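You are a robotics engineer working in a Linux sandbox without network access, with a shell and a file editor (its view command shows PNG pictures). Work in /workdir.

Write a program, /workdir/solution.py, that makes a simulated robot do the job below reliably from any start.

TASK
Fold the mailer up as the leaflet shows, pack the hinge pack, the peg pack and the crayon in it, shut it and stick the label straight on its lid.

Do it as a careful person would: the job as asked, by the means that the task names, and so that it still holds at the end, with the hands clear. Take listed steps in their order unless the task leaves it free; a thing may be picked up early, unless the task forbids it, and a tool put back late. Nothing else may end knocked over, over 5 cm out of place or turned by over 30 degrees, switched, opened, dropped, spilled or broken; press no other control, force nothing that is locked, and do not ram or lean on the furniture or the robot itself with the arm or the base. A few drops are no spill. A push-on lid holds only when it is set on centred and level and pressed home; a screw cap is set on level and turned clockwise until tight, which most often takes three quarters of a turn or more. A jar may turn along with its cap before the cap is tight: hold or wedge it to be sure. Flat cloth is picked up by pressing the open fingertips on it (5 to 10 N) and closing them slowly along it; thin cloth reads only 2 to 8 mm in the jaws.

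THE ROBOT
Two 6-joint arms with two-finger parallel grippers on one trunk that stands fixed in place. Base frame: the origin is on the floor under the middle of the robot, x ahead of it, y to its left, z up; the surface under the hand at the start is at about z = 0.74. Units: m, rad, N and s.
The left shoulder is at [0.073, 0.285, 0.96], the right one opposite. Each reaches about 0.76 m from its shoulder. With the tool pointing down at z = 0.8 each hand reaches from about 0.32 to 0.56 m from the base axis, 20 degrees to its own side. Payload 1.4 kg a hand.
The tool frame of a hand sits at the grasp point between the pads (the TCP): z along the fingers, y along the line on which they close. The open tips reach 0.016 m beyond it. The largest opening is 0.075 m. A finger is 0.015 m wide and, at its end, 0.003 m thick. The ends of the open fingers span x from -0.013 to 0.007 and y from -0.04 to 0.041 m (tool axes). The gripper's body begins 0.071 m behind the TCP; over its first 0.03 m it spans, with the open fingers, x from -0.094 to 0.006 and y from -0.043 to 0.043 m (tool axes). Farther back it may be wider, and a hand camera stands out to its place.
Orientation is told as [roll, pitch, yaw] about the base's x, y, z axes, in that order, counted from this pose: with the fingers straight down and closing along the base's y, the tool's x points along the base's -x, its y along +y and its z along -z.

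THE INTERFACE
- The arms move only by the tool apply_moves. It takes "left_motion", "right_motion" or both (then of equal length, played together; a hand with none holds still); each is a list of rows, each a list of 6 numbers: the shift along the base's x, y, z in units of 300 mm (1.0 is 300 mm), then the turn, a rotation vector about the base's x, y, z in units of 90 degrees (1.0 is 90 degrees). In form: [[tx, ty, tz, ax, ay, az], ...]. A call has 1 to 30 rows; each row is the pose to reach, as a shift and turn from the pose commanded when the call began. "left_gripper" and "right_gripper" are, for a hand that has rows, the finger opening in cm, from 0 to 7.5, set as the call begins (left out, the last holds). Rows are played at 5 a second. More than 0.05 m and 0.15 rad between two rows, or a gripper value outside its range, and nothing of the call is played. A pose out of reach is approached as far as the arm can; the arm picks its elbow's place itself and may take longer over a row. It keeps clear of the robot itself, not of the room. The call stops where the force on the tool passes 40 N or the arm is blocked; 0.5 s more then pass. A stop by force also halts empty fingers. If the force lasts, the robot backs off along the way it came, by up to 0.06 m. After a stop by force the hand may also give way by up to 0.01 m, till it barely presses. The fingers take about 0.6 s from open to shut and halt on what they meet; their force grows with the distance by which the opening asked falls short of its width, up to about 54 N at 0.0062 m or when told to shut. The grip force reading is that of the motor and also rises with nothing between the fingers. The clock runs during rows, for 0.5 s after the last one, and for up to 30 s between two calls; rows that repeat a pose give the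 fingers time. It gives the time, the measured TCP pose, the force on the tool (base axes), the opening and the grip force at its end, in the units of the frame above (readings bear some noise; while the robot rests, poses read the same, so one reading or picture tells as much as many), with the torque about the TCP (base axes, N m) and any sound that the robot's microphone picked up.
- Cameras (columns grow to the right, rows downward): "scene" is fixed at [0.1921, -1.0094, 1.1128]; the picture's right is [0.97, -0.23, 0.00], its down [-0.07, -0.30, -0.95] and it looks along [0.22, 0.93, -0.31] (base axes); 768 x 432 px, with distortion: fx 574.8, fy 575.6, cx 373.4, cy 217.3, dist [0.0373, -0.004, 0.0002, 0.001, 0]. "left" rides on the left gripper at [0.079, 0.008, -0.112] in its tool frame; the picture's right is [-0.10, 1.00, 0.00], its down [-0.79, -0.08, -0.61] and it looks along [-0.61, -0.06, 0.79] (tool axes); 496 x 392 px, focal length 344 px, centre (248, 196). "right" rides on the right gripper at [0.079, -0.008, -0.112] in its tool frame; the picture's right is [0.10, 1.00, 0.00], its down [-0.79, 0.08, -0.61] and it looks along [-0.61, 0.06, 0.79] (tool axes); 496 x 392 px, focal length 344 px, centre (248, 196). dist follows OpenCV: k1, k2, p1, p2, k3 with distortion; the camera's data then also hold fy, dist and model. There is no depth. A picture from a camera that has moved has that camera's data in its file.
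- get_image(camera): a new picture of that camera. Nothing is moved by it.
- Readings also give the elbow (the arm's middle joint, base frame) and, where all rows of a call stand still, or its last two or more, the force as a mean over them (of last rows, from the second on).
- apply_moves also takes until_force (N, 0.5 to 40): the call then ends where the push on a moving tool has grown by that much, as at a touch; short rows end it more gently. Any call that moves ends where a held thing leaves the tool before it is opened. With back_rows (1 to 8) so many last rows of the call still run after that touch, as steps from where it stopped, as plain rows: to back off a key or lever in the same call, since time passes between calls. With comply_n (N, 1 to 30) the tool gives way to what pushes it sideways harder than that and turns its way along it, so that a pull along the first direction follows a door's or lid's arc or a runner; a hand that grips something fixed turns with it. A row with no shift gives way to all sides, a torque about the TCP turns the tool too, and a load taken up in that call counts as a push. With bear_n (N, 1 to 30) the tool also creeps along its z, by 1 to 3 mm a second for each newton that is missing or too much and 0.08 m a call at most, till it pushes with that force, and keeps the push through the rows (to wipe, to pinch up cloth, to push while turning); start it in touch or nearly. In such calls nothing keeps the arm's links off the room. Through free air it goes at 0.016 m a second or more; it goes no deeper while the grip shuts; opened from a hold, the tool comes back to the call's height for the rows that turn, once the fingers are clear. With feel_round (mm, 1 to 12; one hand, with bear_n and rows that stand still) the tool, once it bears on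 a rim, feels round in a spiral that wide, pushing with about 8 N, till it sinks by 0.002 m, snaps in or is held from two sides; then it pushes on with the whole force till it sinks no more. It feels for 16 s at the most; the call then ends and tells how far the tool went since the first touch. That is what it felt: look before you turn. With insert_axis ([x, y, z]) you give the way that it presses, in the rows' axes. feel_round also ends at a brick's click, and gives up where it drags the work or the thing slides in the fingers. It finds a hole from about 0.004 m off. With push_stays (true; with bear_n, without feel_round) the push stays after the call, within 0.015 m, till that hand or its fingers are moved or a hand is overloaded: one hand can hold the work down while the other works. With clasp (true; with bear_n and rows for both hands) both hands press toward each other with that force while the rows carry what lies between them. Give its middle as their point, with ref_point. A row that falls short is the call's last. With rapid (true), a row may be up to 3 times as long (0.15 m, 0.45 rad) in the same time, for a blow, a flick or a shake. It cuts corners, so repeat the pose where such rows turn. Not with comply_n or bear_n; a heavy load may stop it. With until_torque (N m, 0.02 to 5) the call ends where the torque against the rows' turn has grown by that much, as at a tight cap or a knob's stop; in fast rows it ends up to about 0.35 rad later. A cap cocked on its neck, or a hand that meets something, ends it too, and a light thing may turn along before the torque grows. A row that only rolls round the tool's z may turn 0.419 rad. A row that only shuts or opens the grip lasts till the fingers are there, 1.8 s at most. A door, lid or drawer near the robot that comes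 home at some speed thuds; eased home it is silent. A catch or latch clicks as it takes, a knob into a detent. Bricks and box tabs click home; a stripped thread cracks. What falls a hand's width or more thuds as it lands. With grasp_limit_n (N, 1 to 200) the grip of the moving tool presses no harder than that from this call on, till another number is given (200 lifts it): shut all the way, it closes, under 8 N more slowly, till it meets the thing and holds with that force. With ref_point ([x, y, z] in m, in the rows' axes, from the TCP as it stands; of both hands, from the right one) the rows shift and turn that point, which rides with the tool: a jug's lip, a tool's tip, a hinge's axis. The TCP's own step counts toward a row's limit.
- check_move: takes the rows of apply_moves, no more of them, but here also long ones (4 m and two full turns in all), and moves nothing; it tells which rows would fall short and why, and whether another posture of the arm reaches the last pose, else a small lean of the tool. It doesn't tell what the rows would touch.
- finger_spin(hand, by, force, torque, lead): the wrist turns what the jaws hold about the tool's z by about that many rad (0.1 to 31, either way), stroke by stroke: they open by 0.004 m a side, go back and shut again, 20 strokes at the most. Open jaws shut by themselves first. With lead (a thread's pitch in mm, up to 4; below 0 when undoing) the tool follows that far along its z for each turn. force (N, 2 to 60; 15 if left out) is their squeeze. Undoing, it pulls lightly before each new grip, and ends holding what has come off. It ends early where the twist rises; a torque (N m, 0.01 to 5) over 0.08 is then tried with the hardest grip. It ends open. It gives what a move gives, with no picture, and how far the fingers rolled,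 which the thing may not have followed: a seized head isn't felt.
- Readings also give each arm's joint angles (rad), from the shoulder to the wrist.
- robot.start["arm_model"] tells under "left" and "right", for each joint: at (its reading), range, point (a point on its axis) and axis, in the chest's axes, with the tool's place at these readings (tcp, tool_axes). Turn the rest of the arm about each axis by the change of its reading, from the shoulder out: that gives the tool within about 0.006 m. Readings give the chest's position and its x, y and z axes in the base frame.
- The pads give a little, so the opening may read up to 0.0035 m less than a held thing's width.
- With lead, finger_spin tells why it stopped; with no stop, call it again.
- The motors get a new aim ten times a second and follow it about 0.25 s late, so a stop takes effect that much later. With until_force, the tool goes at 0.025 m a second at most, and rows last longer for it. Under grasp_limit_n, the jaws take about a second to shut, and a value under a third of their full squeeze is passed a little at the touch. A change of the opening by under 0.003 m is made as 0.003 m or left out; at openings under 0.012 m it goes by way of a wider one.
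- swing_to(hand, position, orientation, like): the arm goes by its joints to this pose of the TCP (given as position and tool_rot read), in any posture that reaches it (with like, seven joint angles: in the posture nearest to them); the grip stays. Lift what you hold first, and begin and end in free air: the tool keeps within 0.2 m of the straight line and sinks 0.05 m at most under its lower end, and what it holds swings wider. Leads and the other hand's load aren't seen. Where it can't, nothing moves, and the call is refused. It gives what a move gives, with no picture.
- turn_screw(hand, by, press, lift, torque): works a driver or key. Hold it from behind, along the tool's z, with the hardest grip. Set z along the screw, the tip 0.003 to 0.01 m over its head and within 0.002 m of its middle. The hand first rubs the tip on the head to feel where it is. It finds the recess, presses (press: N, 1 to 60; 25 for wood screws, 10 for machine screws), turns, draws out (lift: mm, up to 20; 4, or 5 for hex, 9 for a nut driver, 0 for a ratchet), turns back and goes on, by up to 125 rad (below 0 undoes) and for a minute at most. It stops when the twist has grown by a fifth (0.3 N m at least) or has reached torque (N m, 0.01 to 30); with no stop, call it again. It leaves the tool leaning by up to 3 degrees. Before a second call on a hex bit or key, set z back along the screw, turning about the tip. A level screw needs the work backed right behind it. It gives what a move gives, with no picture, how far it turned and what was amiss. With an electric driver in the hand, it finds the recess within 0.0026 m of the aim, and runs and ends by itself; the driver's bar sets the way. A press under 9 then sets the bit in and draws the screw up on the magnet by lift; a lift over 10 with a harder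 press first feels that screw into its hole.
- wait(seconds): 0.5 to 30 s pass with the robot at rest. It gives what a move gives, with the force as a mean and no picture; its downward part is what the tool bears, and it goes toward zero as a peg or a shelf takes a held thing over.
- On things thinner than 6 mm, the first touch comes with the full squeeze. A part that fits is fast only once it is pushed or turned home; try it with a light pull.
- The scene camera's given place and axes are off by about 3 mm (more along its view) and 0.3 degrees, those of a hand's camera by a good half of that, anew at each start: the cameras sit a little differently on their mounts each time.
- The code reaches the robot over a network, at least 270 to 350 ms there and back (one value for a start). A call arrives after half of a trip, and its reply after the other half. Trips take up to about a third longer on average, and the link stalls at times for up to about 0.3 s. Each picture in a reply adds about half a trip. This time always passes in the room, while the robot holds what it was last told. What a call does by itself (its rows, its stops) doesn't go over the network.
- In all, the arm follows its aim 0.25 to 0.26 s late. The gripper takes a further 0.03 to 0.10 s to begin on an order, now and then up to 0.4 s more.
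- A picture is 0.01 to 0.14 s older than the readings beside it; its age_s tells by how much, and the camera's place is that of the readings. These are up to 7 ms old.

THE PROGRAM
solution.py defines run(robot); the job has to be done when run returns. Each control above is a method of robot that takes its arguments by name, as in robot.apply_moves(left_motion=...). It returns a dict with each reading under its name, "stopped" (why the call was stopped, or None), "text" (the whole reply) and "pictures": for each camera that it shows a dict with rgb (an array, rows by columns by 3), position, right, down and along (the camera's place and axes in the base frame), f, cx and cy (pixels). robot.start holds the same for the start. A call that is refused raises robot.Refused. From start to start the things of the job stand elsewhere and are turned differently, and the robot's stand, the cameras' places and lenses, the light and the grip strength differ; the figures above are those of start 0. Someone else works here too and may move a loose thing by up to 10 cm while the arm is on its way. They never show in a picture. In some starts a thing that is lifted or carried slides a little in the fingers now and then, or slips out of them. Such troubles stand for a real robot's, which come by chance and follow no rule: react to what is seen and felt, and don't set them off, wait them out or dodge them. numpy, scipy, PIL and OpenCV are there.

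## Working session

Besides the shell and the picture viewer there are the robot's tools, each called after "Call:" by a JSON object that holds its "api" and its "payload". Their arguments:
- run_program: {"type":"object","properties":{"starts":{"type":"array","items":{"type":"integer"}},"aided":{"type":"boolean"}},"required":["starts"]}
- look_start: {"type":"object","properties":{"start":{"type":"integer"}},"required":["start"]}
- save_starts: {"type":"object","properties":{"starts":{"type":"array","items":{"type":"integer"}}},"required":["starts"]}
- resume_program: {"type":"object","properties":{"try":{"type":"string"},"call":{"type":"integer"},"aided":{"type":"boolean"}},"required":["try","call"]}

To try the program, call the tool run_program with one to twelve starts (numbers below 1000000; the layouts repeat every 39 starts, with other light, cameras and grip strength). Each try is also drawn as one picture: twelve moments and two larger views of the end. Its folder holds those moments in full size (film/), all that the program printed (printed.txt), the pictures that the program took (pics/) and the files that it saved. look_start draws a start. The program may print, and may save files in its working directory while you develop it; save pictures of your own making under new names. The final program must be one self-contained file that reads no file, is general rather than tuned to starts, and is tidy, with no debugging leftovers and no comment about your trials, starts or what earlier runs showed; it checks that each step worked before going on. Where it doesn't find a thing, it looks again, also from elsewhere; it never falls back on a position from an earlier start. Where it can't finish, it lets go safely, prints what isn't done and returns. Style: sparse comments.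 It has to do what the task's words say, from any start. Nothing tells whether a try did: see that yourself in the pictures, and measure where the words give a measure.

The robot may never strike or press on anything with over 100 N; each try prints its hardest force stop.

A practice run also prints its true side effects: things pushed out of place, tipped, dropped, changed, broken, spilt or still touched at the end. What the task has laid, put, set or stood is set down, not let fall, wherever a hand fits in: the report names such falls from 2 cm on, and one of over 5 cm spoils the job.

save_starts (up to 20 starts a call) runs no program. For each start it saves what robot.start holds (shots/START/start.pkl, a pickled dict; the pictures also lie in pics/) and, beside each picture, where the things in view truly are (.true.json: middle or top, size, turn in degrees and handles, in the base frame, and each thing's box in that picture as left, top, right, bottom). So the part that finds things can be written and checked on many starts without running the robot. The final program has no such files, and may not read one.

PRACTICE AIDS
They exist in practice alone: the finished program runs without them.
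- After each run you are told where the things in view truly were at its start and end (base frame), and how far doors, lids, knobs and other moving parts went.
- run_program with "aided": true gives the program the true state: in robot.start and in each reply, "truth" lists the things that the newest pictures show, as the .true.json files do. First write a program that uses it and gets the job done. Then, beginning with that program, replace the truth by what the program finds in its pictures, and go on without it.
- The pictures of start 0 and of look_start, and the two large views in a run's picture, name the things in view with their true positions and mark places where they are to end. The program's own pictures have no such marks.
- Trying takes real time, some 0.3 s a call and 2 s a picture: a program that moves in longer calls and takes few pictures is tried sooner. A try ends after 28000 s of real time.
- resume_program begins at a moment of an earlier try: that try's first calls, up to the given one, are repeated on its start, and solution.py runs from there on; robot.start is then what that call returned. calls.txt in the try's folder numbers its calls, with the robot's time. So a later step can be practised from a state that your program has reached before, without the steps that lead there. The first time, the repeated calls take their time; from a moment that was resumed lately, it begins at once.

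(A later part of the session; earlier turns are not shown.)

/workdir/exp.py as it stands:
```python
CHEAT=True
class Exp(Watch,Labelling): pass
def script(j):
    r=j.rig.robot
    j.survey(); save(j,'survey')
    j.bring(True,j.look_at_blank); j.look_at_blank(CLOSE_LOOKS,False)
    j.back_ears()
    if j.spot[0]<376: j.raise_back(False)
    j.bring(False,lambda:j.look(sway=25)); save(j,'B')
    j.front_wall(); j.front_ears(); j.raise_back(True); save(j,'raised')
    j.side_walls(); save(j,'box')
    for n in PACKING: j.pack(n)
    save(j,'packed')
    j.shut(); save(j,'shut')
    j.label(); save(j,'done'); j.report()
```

```bash
cd /workdir && wc -l src/*.py dev.py exp.py && cat src/a_base.py
```

```text
   232 src/a_base.py
    55 src/b_model.py
   231 src/c_look.py
    77 src/ca_things.py
    71 src/cb_track.py
   119 src/d_job.py
   108 src/da_survey.py
   125 src/db_carry.py
   143 src/e_drag.py
   373 src/f_fold.py
    33 src/g_pack.py
   118 src/h_shut.py
   125 src/i_label.py
   209 dev.py
    15 exp.py
  2034 total
"""Folds a roll-end mailer, packs it, shuts it and labels it. Lengths are in mm, angles in degrees."""
import re

import cv2
import numpy as np
from scipy import ndimage
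from scipy.optimize import least_squares
from scipy.spatial.transform import Rotation
from scipy.stats import theilslopes

HANDS = ('left', 'right')
HAND = {-1: 'left', 1: 'right'}
EX, EY, EZ = np.eye(3)
TOOL_DOWN = np.diag([-1., 1., -1.])
JOINTS = [0, 1, 3, 4, 5, 6]
JOINT_STIFFNESS = np.array([68., 72., 80., 14., 15., 9.]) * 1e3
MAX_BEND = .2
TABLE = 740.
TIP = np.array([2., 0., 16.])


class Trouble(Exception):
    """A step could not be done."""


def vec(*a):
    return np.array(a, float)


def unit(v):
    v = np.asarray(v, float)
    return v / np.linalg.norm(v)


def sin(a):
    return np.sin(np.radians(a))


def cos(a):
    return np.cos(np.radians(a))


def wrap(a, period=360):
    return (a + period / 2) % period - period / 2


def expm(v):
    return cv2.Rodrigues(np.asarray(v, float))[0]


def logm(R):
    return Rotation.from_matrix(R).as_rotvec()


def turn(axis, degrees):
    return expm(unit(axis) * np.radians(degrees))


def tool_axes(lean, camera):
    """Tool axes for a hand that rises from its tips along `lean`, with its camera toward `camera`."""
    z = -unit(lean)
    x = unit(camera - np.dot(camera, z) * z)
    return np.column_stack([x, np.cross(z, x), z])


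def placed(spot):
    """(R, t) of a thing that lies on the table at (x, y, yaw)."""
    return turn(EZ, spot[2]), vec(spot[0], spot[1], TABLE)


def shifted(pose, error):
    """A pose after a small shift and turn along its own axes."""
    p, R = pose
    return p + R @ error[:3], R @ expm(error[3:])


class Arm:
    """Kinematics, compliance, errors and latest readings of one arm."""

    def __init__(self, model, chest):
        self.zero = np.array(model['at'])[JOINTS]
        self.limits = np.array(model['range'])[JOINTS]
        self.points = np.array(model['point'])[JOINTS] * 1e3 + chest
        self.axes = np.array([unit(model['axis'][j]) for j in JOINTS])
        self.tcp = np.array(model['tcp']) * 1e3 + chest
        self.tool = Rotation.from_matrix(np.array(model['tool_axes']).T).as_matrix()
        self.offset, self.sag, self.stand, self.mount = np.zeros((4, 6))
        self.anchor, self.bearing = None, 0.

    def chain(self, q):
        R, t, points, axes = np.eye(3), np.zeros(3), [], []
        for point, axis, angle in zip(self.points, self.axes, q - self.zero):
            points.append(R @ point + t)
            axes.append(R @ axis)
            Q = expm(axis * angle)
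            t = t + R @ (point - Q @ point)
            R = R @ Q
        return R @ self.tcp + t, R @ self.tool, np.array(points), np.array(axes)

    def forward(self, q):
        p, R, points, axes = self.chain(q)
        return p, R, np.vstack([np.cross(axes, p - points).T, axes.T])

    def true(self, pose, q):
        """Where something on the hand really is, if it is read at `pose` with joint angles q."""
        p0, R0, points, axes = self.chain(q)
        masses = ((1, 1.2, points[1:3].mean(0)), (2, 1., points[2:4].mean(0)), (3, .5, points[4]),
                  (5, 1., p0 + R0 @ (-44, 0, -120)))
        weight = sum(mass * (np.arange(6) <= link) * (np.cross(EZ, centre - points) * axes).sum(1)
                     for link, mass, centre in masses) * 9.81e-3
        p1, R1, _, _ = self.chain(q + self.offset + self.sag * weight)
        Q, tilt = R1 @ R0.T, expm(self.stand[3:])
        return points[0] + self.stand[:3] + tilt @ (p1 + Q @ (pose[0] - p0) - points[0]), tilt @ Q @ pose[1]

    def order(self, pose):
        """The command that really brings the hand to `pose`."""
        q, _ = self.inverse(*pose)
        p, R = pose
        for _ in range(2):
            p1, R1 = self.true((p, R), q - self.offset)
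            p, R = p + pose[0] - p1, pose[1] @ R1.T @ R
        return p, R

    def inverse(self, p, R):
        """Joint angles for a pose, and how far (rad) they stay inside their limits; below 0 if out of reach."""
        q = vec(np.arctan2(p[1] - self.points[0, 1], p[0] - self.points[0, 0]), .4, 1.5, 1., 1.57, 0.)
        scale = vec(1, 1, 1, 200, 200, 200)
        for _ in range(40):
            p1, R1, J = self.forward(q)
            error = np.r_[p - p1, logm(R @ R1.T)] * scale
            if error @ error < .01:
                return q, (np.array([q - self.offset - self.limits[:, 0], self.limits[:, 1] - q + self.offset])).min()
            J = J * scale[:, None]
            step = J.T @ np.linalg.solve(J @ J.T + 10 * np.eye(6), error)
            q = q + step * min(1, .4 / abs(step).max())
        return q, -1.

    def slack(self, *poses):
        """Least room (degrees) left to the joints at these poses, with a little reach to spare."""
        spare = [(p + 12 * unit(p - self.points[1]), R) for p, R in poses]
        return np.degrees(min(self.inverse(p, R)[1] for p, R in spare))

    def loaded(self, p, R, force, point):
        """The command under which the soft arm rests at (p, R) while it pushes with `force` at `point`."""
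        q, _ = self.inverse(p, R)
        p0, R0, J = self.forward(q)
        bend = J.T @ np.r_[force, np.cross(point - p, force)] / JOINT_STIFFNESS
        p1, R1, _ = self.forward(q + bend * min(1, MAX_BEND / max(abs(bend).max(), 1e-9)))
        return p + p1 - p0, R1 @ R0.T @ R

    def between(self, start, end):
        """Poses on the way from one pose to another, along which the wrist turns the way that it can."""
        q0, q1 = self.inverse(*start)[0], self.inverse(*end)[0]
        return [(start[0] + (end[0] - start[0]) * k, self.chain(q0 + (q1 - q0) * k)[1]) for k in (.25, .5, .75)]

    @property
    def tip(self):
        return self.p + self.R @ TIP


class Rig:
    """Absolute moves on top of the robot's relative rows."""

    def __init__(self, robot):
        self.robot, self.clicks = robot, 0
        chest = np.array(robot.start['chest position']) * 1e3
        self.arm = {h: Arm(robot.start['arm_model'][h], chest) for h in HANDS}
        self.read(robot.start)
        for arm in self.arm.values():
            arm.sent, arm.aim = arm.reading, (arm.p, arm.R)

    def read(self, reply):
        self.reply = reply
        for h, arm in self.arm.items():
            arm.reading = (np.array(reply[h + '_position']) * 1e3,
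                           Rotation.from_euler('xyz', reply[h + '_tool_rot']).as_matrix() @ TOOL_DOWN)
            arm.q = np.array(reply[h + '_joint angles'])[JOINTS]
            arm.p, arm.R = arm.true(arm.reading, arm.q)
            arm.force = np.array(reply[h + '_force'])
            arm.torque = np.array(reply[h + '_wrist_torque']) * 1e3
            arm.width = reply[h + '_gripper_width'] * 1e3

    def move(self, paths, step=40., spin=7.5, rest=0, grip=None, retries=2, **options):
        """Plays one list of poses per hand, in step with each other. Returns False if the move fell short."""
        paths = {h: p if isinstance(p, list) else [p] for h, p in paths.items()}
        for h, opening in (grip or {}).items():
            paths.setdefault(h, [self.arm[h].aim])
            options[h + '_gripper'] = float(opening) / 10
        rows = {h: [self.arm[h].aim] for h in paths}
        for i in range(max(map(len, paths.values()))):
            legs = {}
            for h, path in paths.items():
                (p0, R0), (p1, R1) = rows[h][-1], path[min(i, len(path) - 1)]
                legs[h] = (p0, R0, p1 - p0, logm(R1 @ R0.T))
            n = int(max(max(np.linalg.norm(d) / step, np.degrees(np.linalg.norm(w)) / spin)
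                        for _, _, d, w in legs.values()) - 1e-3) + 1
            for h, (p0, R0, d, w) in legs.items():
                rows[h] += [(p0 + d * k / n, expm(w * k / n) @ R0) for k in range(1, n + 1)]
        rows = {h: r[1:] + r[-1:] * rest for h, r in rows.items()}
        for first in range(0, len(next(iter(rows.values()))), 30):
            call = dict(options)
            for h in rows:
                arm, part = self.arm[h], rows[h][first:first + 30]
                (p0, R0), orders = arm.sent, [arm.order(pose) for pose in part]
                call[h + '_motion'] = [np.r_[(p - p0) / 300, logm(R @ R0.T) / (np.pi / 2)].tolist() for p, R in orders]
                arm.aim, arm.sent = part[-1], orders[-1]
            self.read(self.robot.apply_moves(**call))
            self.clicks += self.reply.get('heard', '').count('click')
            stopped = self.reply['stopped']
            if stopped or any('out of reach' in key for key in self.reply):
                row = re.search(r'row (\d+)', stopped or '')
                done = first + (int(row[1]) if row else len(part)) - 1
                self.undone = {h: rows[h][done:] if h in rows else [self.arm[h].aim] for h in (HANDS if stopped else rows)}
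                for h in self.undone:
                    self.halt(h)
                if not stopped or not retries:
                    return False
                return self.move(self.undone, step, spin, retries=retries - 1, **options)
        return True

    def halt(self, hand):
        """A move that falls short leaves the commanded pose unknown; this makes it the measured one."""
        arm, reply = self.arm[hand], self.reply
        arm.sent, arm.aim = arm.reading, (arm.p, arm.R)
        try:
            self.read(self.robot.swing_to(hand=hand, position=list(reply[hand + '_position']),
                                          orientation=list(reply[hand + '_tool_rot']), like=list(reply[hand + '_joint angles'])))
        except self.robot.Refused:
            pass

    def wait(self, seconds):
        self.read(self.robot.wait(seconds=seconds))
```

```bash
cd /workdir && cat src/f_fold.py
```

```text
class Folding(Dragging):
    def lookout(self, side, place=(195, -70, 170)):
        """The way to where a hand waits and watches the box."""
        S = self.stance(side, (.1, -.05, 1), (.55, -1, 0))
        return self.way(side, S(*place), 110)

    def look(self, *sides, sway=12, guesses=({},)):
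        """Finds the mailer anew, by these hands' cameras (else both) and the fixed one, and takes the best of the
        guesses at its fold angles."""
        sides, shapes = sides or tuple(HAND), [{**self.angles, **guess} for guess in guesses]
        for place, least in (((195, -70, 170), .75), ((215, -50, 215), .5)):
            self.go('look', {HAND[s]: 0 for s in sides}, rest=2, **{HAND[s]: self.lookout(s, place) for s in sides})
            self.views = [self.view(HAND[s]) for s in sides] + [self.view('scene')]
            for view in self.views:
                view.mask_robot(self.card[view.camera])
            for reach in (sway, 110):
                fits = [([self.wireframe.place(self.views, self.spot, angles, reach)], angles) for angles in shapes]
                fit = max(fits, key=lambda fit: self.wireframe.scores(self.views, *fit, .7)[0])
                self.score = self.wireframe.scores(self.views, *fit, .7, mean=True)[0]
                if self.score > least:
                    (self.spot,), self.angles = fit
                    self.note_box()
                    return
        raise Trouble('the mailer was lost from sight')

    def note_box(self):
        """Once its walls are rolled, the box is a block to keep clear of, and so is its open lid."""
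        if self.angles.get(('outer', -1), 0) > 85:
            self.blocks['box'] = self.spot, vec(200, 112, 62)
            self.blocks['lid'] = self.spot + self.R @ EY * 77, vec(275, 50, 275 * (self.angles.get('lid', 0) < 45))

    def measure(self, name, low, high):
        self.angles[name] = self.wireframe.angle(self.views, self.spot, self.angles, name, low, high)
        return self.angles[name]

    def thumb(self, ways, length, toward, angle, force):
        """Starts a flat flap: one tip holds the card down behind the crease, the other pad presses on the flap's
        edge, and the hand rolls over the first. A way is (side, point on the crease, direction of the flap, slant)."""
        opening = min(75, length + 20)

        def seat_of(way):
            return way[1] - way[2] * (opening - length) / 2 + CARD * EZ

        def rolled(way, a, width=opening):
            side, _, out, slant = way
            return self.stance(side, unit(EZ + slant * toward) * cos(a) - out * sin(a), toward, -out * width / 2)

        way = max(ways, key=lambda w: min(self.ease(w[0], [rolled(w, a)(*seat_of(w), -force * EZ) for a in (0, angle)] +
                                                    [rolled(w, angle)(*seat_of(w) + 15 * EZ), rolled(w, 0)(*seat_of(w) + 80 * EZ)], opening), 5))
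        self.rig.robot.log('   way', way)
        seat, out = seat_of(way), way[2]
        if seat[0] < 0:
            self.aside(-way[0])

        def at(*a):
            return rolled(way, *a)

        level, stride, S = -1., 2.5, at(-1)
        self.run(S, [S(*seat + 80 * EZ)], 'over', grip=opening, grasp_limit_n=200)
        self.run(S, [S(*seat + 10 * EZ), S(*seat)], 'land', step=20)
        change = 0
        for _ in range(8):
            S = at(level)
            self.run(S, S(*seat, -force * EZ, 20 * out), 'level', step=10, rest=1)
            centre = S.arm.torque @ np.cross(S.axes @ out, EZ) / -S.arm.force[2]
            self.rig.robot.log('   level', level, centre)
            if 2 < centre < 30 or hasattr(self, 'dry'):
                break
            if change * (16 - centre) < 0:
                stride /= 2
            change = np.clip((16 - centre) / 14, -stride, stride)
            level += change
        self.run(S, S.arm.aim, 'squeeze', grip=length + .5, grasp_limit_n=.4 * force)
        width = S.arm.width
        path = [at(level + a, width)(*seat, -(force + 2) * EZ) for a in np.linspace(4, angle, 8)]
        self.run(S, path, 'roll', spin=3, rest=4)
        caught = S.arm.width > length + .8
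        S = at(level + angle, width)
        self.run(S, [S(*seat + EZ), S(*seat + 15 * EZ), at(0)(*seat + 45 * EZ + 10 * out)], 'off', grip=opening,
                 grasp_limit_n=200, step=20)
        return caught

    def hold_base(self, side, x, y, camera, lean, force=27):
        def at(pitch):
            return self.stance(side, (lean, pitch, 1), camera)

        S = at(self.easiest(side, (0, -.15, -.3), lambda c: [at(c)(x, y, 100), at(c)(x, y, CARD, -force * EZ)]))
        self.run(S, [self.rise(S.hand, 110), S(x + 30, y, 125), S(x, y, 80)], 'over', grip=0)
        self.run(S, [S(x, y, 12), S(x, y, 2), S(x, y, CARD, -force * EZ)], 'hold', step=20)
        S.arm.anchor, S.arm.bearing = S(x, y, CARD), force
        return S

    def against(self, steps, tag, grip=None, **options):
        """One hand goes through (stance, place, force) steps while the other, which holds the box, pushes back."""
        hand = steps[0][0].hand
        other = HANDS[hand == 'left']
        arm, back = self.rig.arm[other], []
        for S, place, force in steps:
            push = -S.axes @ force
            if arm.width > 1:
                back.append(arm.loaded(*arm.anchor, push - 3 * EZ, S.origin + S.axes @ place))
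            else:
                back.append(arm.loaded(*arm.anchor, vec(*push[:2], -arm.bearing), arm.tip))
        own = [S(*place, force) for S, place, force in steps]
        return self.go(tag, None if grip is None else {hand: grip}, **{hand: own, other: back}, **options)

    def flip(self, side, start, crease, out, length, toward, lean, opening, angle, moment, slants, dwell=0):
        """Gets a pad under the edge of a flap that stands at `start`, and pushes the flap over to `angle`."""
        def slanted(slant, a):
            return self.stance(side, unit(EZ + slant * toward) * cos(a) + out * sin(a), toward, out * opening / 2)

        slant = self.easiest(side, slants, lambda c: [slanted(c, lean)(*crease + (length + 10) * out),
                                                      slanted(c, 12)(*crease - 40 * out + 50 * EZ)], opening)

        def point(u, z):
            return crease + u * out + z * EZ

        def pushing(a, moment):
            normal, r = EZ * cos(a) - out * sin(a), length - 10
            return (slanted(slant, np.interp(a, (75, 130), (lean, 12))), point(r * cos(a), 1 + r * sin(a)) - 1.5 * normal,
                    (normal - EZ * np.interp(a, (90, 120), (0, .4))) * moment / r)

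        S, force = slanted(slant, lean), moment / length
        u, z = (length + 10, 1) if start < 35 else (length * cos(start) + 14, (length - 14) * sin(start))
        self.run(S, [S(*point(u, 100)), S(*point(u, z + 50))], 'over', grip=opening)
        self.run(S, [S(*point(u, z + 9)), S(*point(u, z))], 'land', step=20, rest=1)
        steps = [(S, point(length + 8, 1.5), 0 * EZ), (S, point(length - 4, 1.5), -out * (force + 2))] * (start < 35)
        steps += [(S, point(length * cos(a) - 3, length * sin(a) - 11.5), -out * (force + 1.5) + EZ * force * cos(a) / 2)
                  for a in (25, 40, 55) if start < 35 or a > start]
        self.against(steps + [pushing(a, moment) for a in np.linspace(75, angle, 6)], 'fold', step=9, rest=3)
        S = pushing(angle, moment)[0]
        for more in (1.3, 1.6, 1.9):
            lever = S.where() - crease
            self.rig.robot.log('   reached', lever, np.degrees(np.arctan2(lever[2], lever @ out)))
            if np.degrees(np.arctan2(lever[2], lever @ out)) > angle - 14 or hasattr(self, 'dry'):
                break
            self.against([pushing(angle, moment * more)], 'more', step=6, rest=2)
        if dwell:
            self.rig.wait(dwell)
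        self.against([(S, point(*place), 0 * EZ) for place in ((-15, length), (12, length + 18))], 'off', step=20)

    def front_ear(self, side):
        """Takes a standing ear between the pads and turns it in about its crease."""
        up = vec(0, -sin(8), cos(8))

        def at(a, height=27, roll=None):
            S = self.stance(side, up, -(turn(up, a if roll is None else roll) @ EX))
            return S(*vec(EAR_X, -BASE_Y, 1.5) + turn(up, a) @ EX * 30 + height * up)

        first = self.easiest(side, (5, 12, 20, 28), lambda c: [at(0, 27, c), at(0, 90, c)])
        S = self.stance(side, up)
        self.run(S, [self.rise(S.hand, 100), at(0, 90, first)], 'over', grip=44)
        self.run(S, at(0, 27, first), 'down', step=25)
        self.run(S, at(first), 'pinch', grip=0, grasp_limit_n=20, step=5)
        self.run(S, [at(a) for a in np.linspace(first, 152, 18)[1:]], 'turn', rest=10)
        self.run(S, [at(a) for a in np.linspace(152, 100, 8)[1:]], 'back')
        self.run(S, [at(92), at(92), at(88, 90)], 'off', grip=24, grasp_limit_n=200, step=20)

    def swing_back(self, hold):
        """The left hand swings the back wall up by its ear, as far as it can. Once the wall is upright it
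        keeps hold of it, if asked to."""
        def at(a, pitch, force=None, rise=0):
            S = self.stance(-1, (0, -sin(pitch), cos(pitch)))
            return S(EAR_X + 1, BASE_Y + 26 * cos(a) - 23 * sin(a), 26 * sin(a) + 23 * cos(a) + rise, force)

        S, wall = self.stance(-1, (0, 0, 1)), self.angles.get('back', 0)
        first = self.easiest(-1, range(int(max(-16, wall - 46)), 30, 3), lambda c: [at(wall, c), at(wall, c, rise=42)], 32, 3)
        top = self.easiest(-1, np.minimum(wall - first + vec(51, 46, 40, 33), 89.5), lambda c: [at(c, first + c - wall)], 0, 4)
        self.run(S, [self.rise(S.hand, 95), at(wall, first, rise=42)], 'over', grip=32, grasp_limit_n=200)
        self.run(S, at(wall, first), 'down', step=20)
        self.run(S, at(wall, first), 'pinch', grip=0)
        path = [at(a, first + a - wall, vec(0, -2, -4 * sin(a))) for a in np.linspace(wall, top, 8)[1:]]
        hold = hold and top > 85
        self.run(S, path, 'raise', step=9, rest=2 if hold else 14)
        if hold:
            S.arm.anchor, self.angles['back'] = at(top, first + top - wall), top
            self.run(S, self.tilted(-1, 0, -10 * EZ), 'press', step=9, rest=2)
            return True
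        rest = self.angles['back'] = max(wall, .55 * (top - 11.5))
        self.run(S, [at(a, first + a - wall) for a in np.linspace(top, rest + 4, 4)[1:]], 'ease', step=9)
        self.run(S, [S.arm.aim] * 2 + [at(rest, first + rest - wall, rise=42)], 'off', grip=32)
        return False

    def tilted(self, side, degrees, force):
        """The holding hand's pose that tips the box up about its edge on that hand's side."""
        arm = self.rig.arm[HAND[side]]
        (p, R), Q = arm.anchor, turn(self.R @ EY, side * degrees)
        pivot = self.t + self.R @ vec(side * BASE_X, 0, 0)
        p = pivot + Q @ (p - pivot)
        return arm.loaded(p, Q @ R, force, p if degrees else (p + self.t) / 2)

    def rolling(self, side, lean, opening=0):
        """The stance for the inner finger at a side wall."""
        return self.stance(side, (np.tan(np.radians(lean)), -.55, 1), jaw=(-opening / 2 - 1e-3, 0, 0))

    def scoop(self, side, y=-12):
        """Gets the fingers under a flat side wall, stands it up and bends its flap over."""
        def at(*a):
            return self.rolling(side, *a)

        def on_flap(a, reach, lean, moment=190):
            along, normal = vec(-sin(a), 0, cos(a)), vec(-cos(a), 0, -sin(a))
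            hinge = vec(BASE_X, y, 59.6) + 6.7 * vec(-sin(min(a, 90)), 0, cos(min(a, 90)))
            return at(lean, 46)(*hinge + reach * along - 1.5 * normal, normal * moment / (reach + 5) + along)

        S, other = at(35), HAND[-side]
        held = self.rig.arm[other].tip
        self.go('over', grip={S.hand: 0}, **{S.hand: [S(240, y, 70), S(240, y, 12)], other: self.tilted(-side, 9, -11 * EZ)}, step=25)
        self.run(S, [S(200, y, 9, (-3, 0, 0))], 'under', step=10, rest=1)
        path = [S(x, y, z, (-3.5, 0, 1)) for x, z in ((196, 22), (184, 46))]
        self.go('lower', **{S.hand: path, other: self.tilted(-side, 0, 3 * S.axes @ EX - 11 * EZ)}, step=8)
        self.run(S, [at(lean)(x, y, z, f) for lean, x, z, f in (
            (32, 160, 74, (-3, 0, 0)), (28, 133, 92, (-2.5, 0, -.5)), (24, 103, 98, (-3, 0, -1)),
            (20, 82, 98, (-4, 0, -2)))], 'up', step=9)
        self.spot = self.spot + (self.rig.arm[other].tip - held) * vec(1, 1, 0)
        self.rig.robot.log('   FOLLOW', self.rig.arm[other].tip - held)
        self.run(S, on_flap(45, 22, 15, 140), 'open', grip=46, step=6)
        self.run(S, [on_flap(a, 20, 10) for a in (70, 90, 105)], 'over', step=7)

    def straddle(self, side, y=-12):
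        """Comes down astride a side wall that has sprung back, and stands it up."""
        def at(a, rise=0, force=None):
            return self.rolling(side, 6, 50)(BASE_X + 52 * cos(a) - 46, y, 48 * sin(a) + rise, force)

        S, wall = self.rolling(side, 6), self.angles['outer', side]
        self.run(S, at(wall - 8, 75), 'over', grip=50)
        self.run(S, [at(wall - 8, 40), at(wall - 5, 0, (-1, 0, -5))] +
                 [at(a, 0, (-4, 0, -4)) for a in np.linspace(wall, 90, 3)], 'astride', step=8)

    def roll(self, side, y=-12):
        """Closes the jaws round the standing side wall and its flap, and slides the flap's tabs to their slots."""
        def at(*a):
            return self.rolling(side, *a)

        S, other = at(0), HAND[-side]
        self.run(S, [at(4, 42)(66, y, 42, (0, 0, -5)), at(0, 42)(62, y, 20, (0, 0, -3))], 'down', grip=42, step=6, rest=1)
        for opening, z in ((30, 22), (21, 25), (13, 27)):
            self.run(S, at(-3, opening)(101 - opening, y, z), 'close', grip=opening, step=2)
        pull = self.tilted(-side, 0, -11 * EZ - 5 * S.axes @ EX)
        self.run(S, at(-3, 13)(89, y, 17), 'deep', step=6)
        self.go('flush', grip={S.hand: 0}, **{S.hand: at(-3, 10)(90, y, 17, (8, 0, -2)), other: pull}, step=10)
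        self.run(S, [at(-3, 17)(90, y, z, (8, 0, -7)) for z in (17, 8)], 'slide', grip=17, step=6, rest=1)
        self.go('ease', **{S.hand: at(0, 17)(89, y, 14), other: self.tilted(-side, 0, -11 * EZ)}, step=14)
        self.run(S, [S(95, y, 14), S(95, y, 78)], 'off', grip=17, step=20)

    def seat(self, side, y):
        """Presses the rolled wall down, so that its tabs click into their slots."""
        S = self.stance(side, (0, -.45, 1))
        self.run(S, S(93, y, 74), 'shut', grip=0, rest=2)
        self.run(S, S(93, y, 60), 'land', step=7, rest=1)
        for force in (10, 17):
            self.run(S, S(93, y, 61, -force * EZ), 'seat', step=9, rest=2)
        self.run(S, self.lift_off(S, 20), 'off', step=15)

    def hold_wall(self, side, y=-10):
        S = self.stance(side, (0, -.55, 1))
        self.run(S, [self.rise(S.hand, 90), S(95, y, 80)], 'over', grip=28, grasp_limit_n=200)
        self.run(S, S(95, y, 28), 'down', step=20, rest=1)
        self.run(S, S.arm.aim, 'pinch', grip=0, grasp_limit_n=25)
        S.arm.anchor = S.arm.p + (S.arm.aim[0] - S.arm.p) * EZ, S.R

    def let_go(self, side):
        hand = HAND[side]
        p, R = self.rig.arm[hand].anchor
        self.go('unload', **{hand: (p, R)}, step=15)
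        self.go('off', grip={hand: 26}, grasp_limit_n=200, **{hand: [(p, R)] * 3 + [(p - 65 * R[:, 2], R)]})

    def back_ears(self):
        for side in HAND:
            name = 'back ear', side
            for _ in range(4):
                if self.angles.get(name, 0) < 20:
                    self.thumb([(s, vec(s * side * EAR_X, 78, 0), s * side * EX, slant) for slant in (.1, .25, .4, .55, .7)
                                for s in (side, -side)], EAR, -EY, 34, 20)
                    self.angles[name] = 13
                    self.look()
                holder = self.hold_base(-side, 22, 10, -EY, .5)
                self.flip(side, self.angles[name], vec(EAR_X, 78, 0), EX, EAR, -EY, 22, 40, 160, 90, (.15, .3, .45, .6))
                self.run(holder, self.lift_off(holder), 'off')
                self.look(guesses=[{name: a} for a in (86, 50, 10)])
                if self.measure(name, 0, 130) > 70:
                    break
            else:
                raise Trouble('a back ear would not fold')

    def raise_back(self, hold):
        """Raises the back wall part way, or upright with the left hand staying on it."""
        for _ in range(4):
            holder, wall = self.hold_base(1, 10, -2, EX, .8, 24), self.angles.get('back', 0)
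            for _ in range(5):
                held = self.swing_back(hold)
                if held or not hold and self.angles['back'] > 30:
                    break
            self.run(holder, self.lift_off(holder), 'off')
            self.look(*[1] * held, guesses=[{}, {'back': wall}])
            angle = self.measure('back', 0, 105)
            if held and angle > 70:
                arm = self.rig.arm['left']
                (p, R), Q, hinge = arm.anchor, turn(self.R @ EX, 88.5 - angle), self.t + self.R @ vec(0, BASE_Y, CARD / 2)
                arm.anchor, self.angles['back'] = (hinge + Q @ (p - hinge), Q @ R), 88.5
                self.go('more', left=self.tilted(-1, 0, -10 * EZ), step=6, rest=2)
                return
            if held:
                self.let_go(-1)
                self.look(guesses=[{'back': a} for a in (0, 20, 35, 50)])
                self.measure('back', 0, 105)
            elif not hold and angle > 27:
                return
        raise Trouble('the back wall would not rise')

    def front_wall(self):
        for attempt in range(5):
            if self.angles.get('front', 0) < 20:
                self.thumb([(s, vec(45, -BASE_Y, 0), -EY, slant) for slant in (.1, .25, .4, .55) for s in (1, -1)], WALL, EX, 32, 28)
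                self.angles['front'] = 12
                self.look()
            holder = self.hold_base(-1, 44, -2, EX, .85)
            self.flip(1, self.angles['front'], vec(55, -BASE_Y, 0), -EY, WALL, EX, 14, 50, 155, 360, (.5, .6), 15)
            self.run(holder, self.lift_off(holder), 'off')
            self.look(guesses=[{'front': a} for a in (85, 70, 45, 10)], sway=16)
            if self.measure('front', 0, 110) > 82 - attempt:
                return
        raise Trouble('the front wall would not fold')

    def front_ears(self):
        for side in HAND:
            name = 'front ear', side
            for _ in range(3):
                holder = self.hold_base(-side, 130, 0, -EY, .3, 22)
                self.front_ear(side)
                self.run(holder, self.lift_off(holder), 'off')
                self.look(guesses=[{name: a} for a in (84, 0)])
                if self.measure(name, -20, 120) > 65:
                    break
            else:
                raise Trouble('a front ear would not fold')

    def side_wall(self, side):
        """Rolls a side wall over its ears, while the other hand holds the box."""
        def shape(*angles):
            return dict(zip([(part, side) for part in ('outer', 'top', 'inner')], angles))

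        clicks = self.rig.clicks
        for _ in range(4):
            (self.scoop if self.angles.get(('outer', side), 0) < 25 else self.straddle)(side)
            self.roll(side)
            for y in (-8, -28, 16):
                self.seat(side, y)
                if self.rig.clicks - clicks != 1:
                    break
            self.rig.robot.log('   clicks', self.rig.clicks - clicks)
            rolled = {**shape(90, 93, 87), 'front': 88, ('front ear', side): 90, ('back ear', side): 90}
            self.look(side, guesses=[rolled] + [shape(52, 32, 72), shape(48, 50, 30), shape(45, 5, 5), shape(0, 0, 0)] * (self.rig.clicks - clicks < 2))
            if self.rig.clicks - clicks > 1:
                return
            self.measure(('outer', side), 0, 92)
        raise Trouble('a side wall would not lock')

    def side_walls(self):
        self.side_wall(1)
        self.hold_wall(1)
        self.let_go(-1)
        self.look(-1)
        self.side_wall(-1)
        arm, goal = self.rig.arm['right'], vec(max(400, self.spot[0] - 12), 0, -90)
        Q = placed(goal)[0] @ self.R.T
        self.go('unload', right=arm.anchor, step=15, rest=1)
        arm.anchor, self.spot = (placed(goal)[1] + Q @ (arm.anchor[0] - self.t), Q @ arm.anchor[1]), goal
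        self.go('centre', right=arm.anchor, left=self.lookout(-1), step=10, rest=1)
        self.let_go(1)
        self.look()
```

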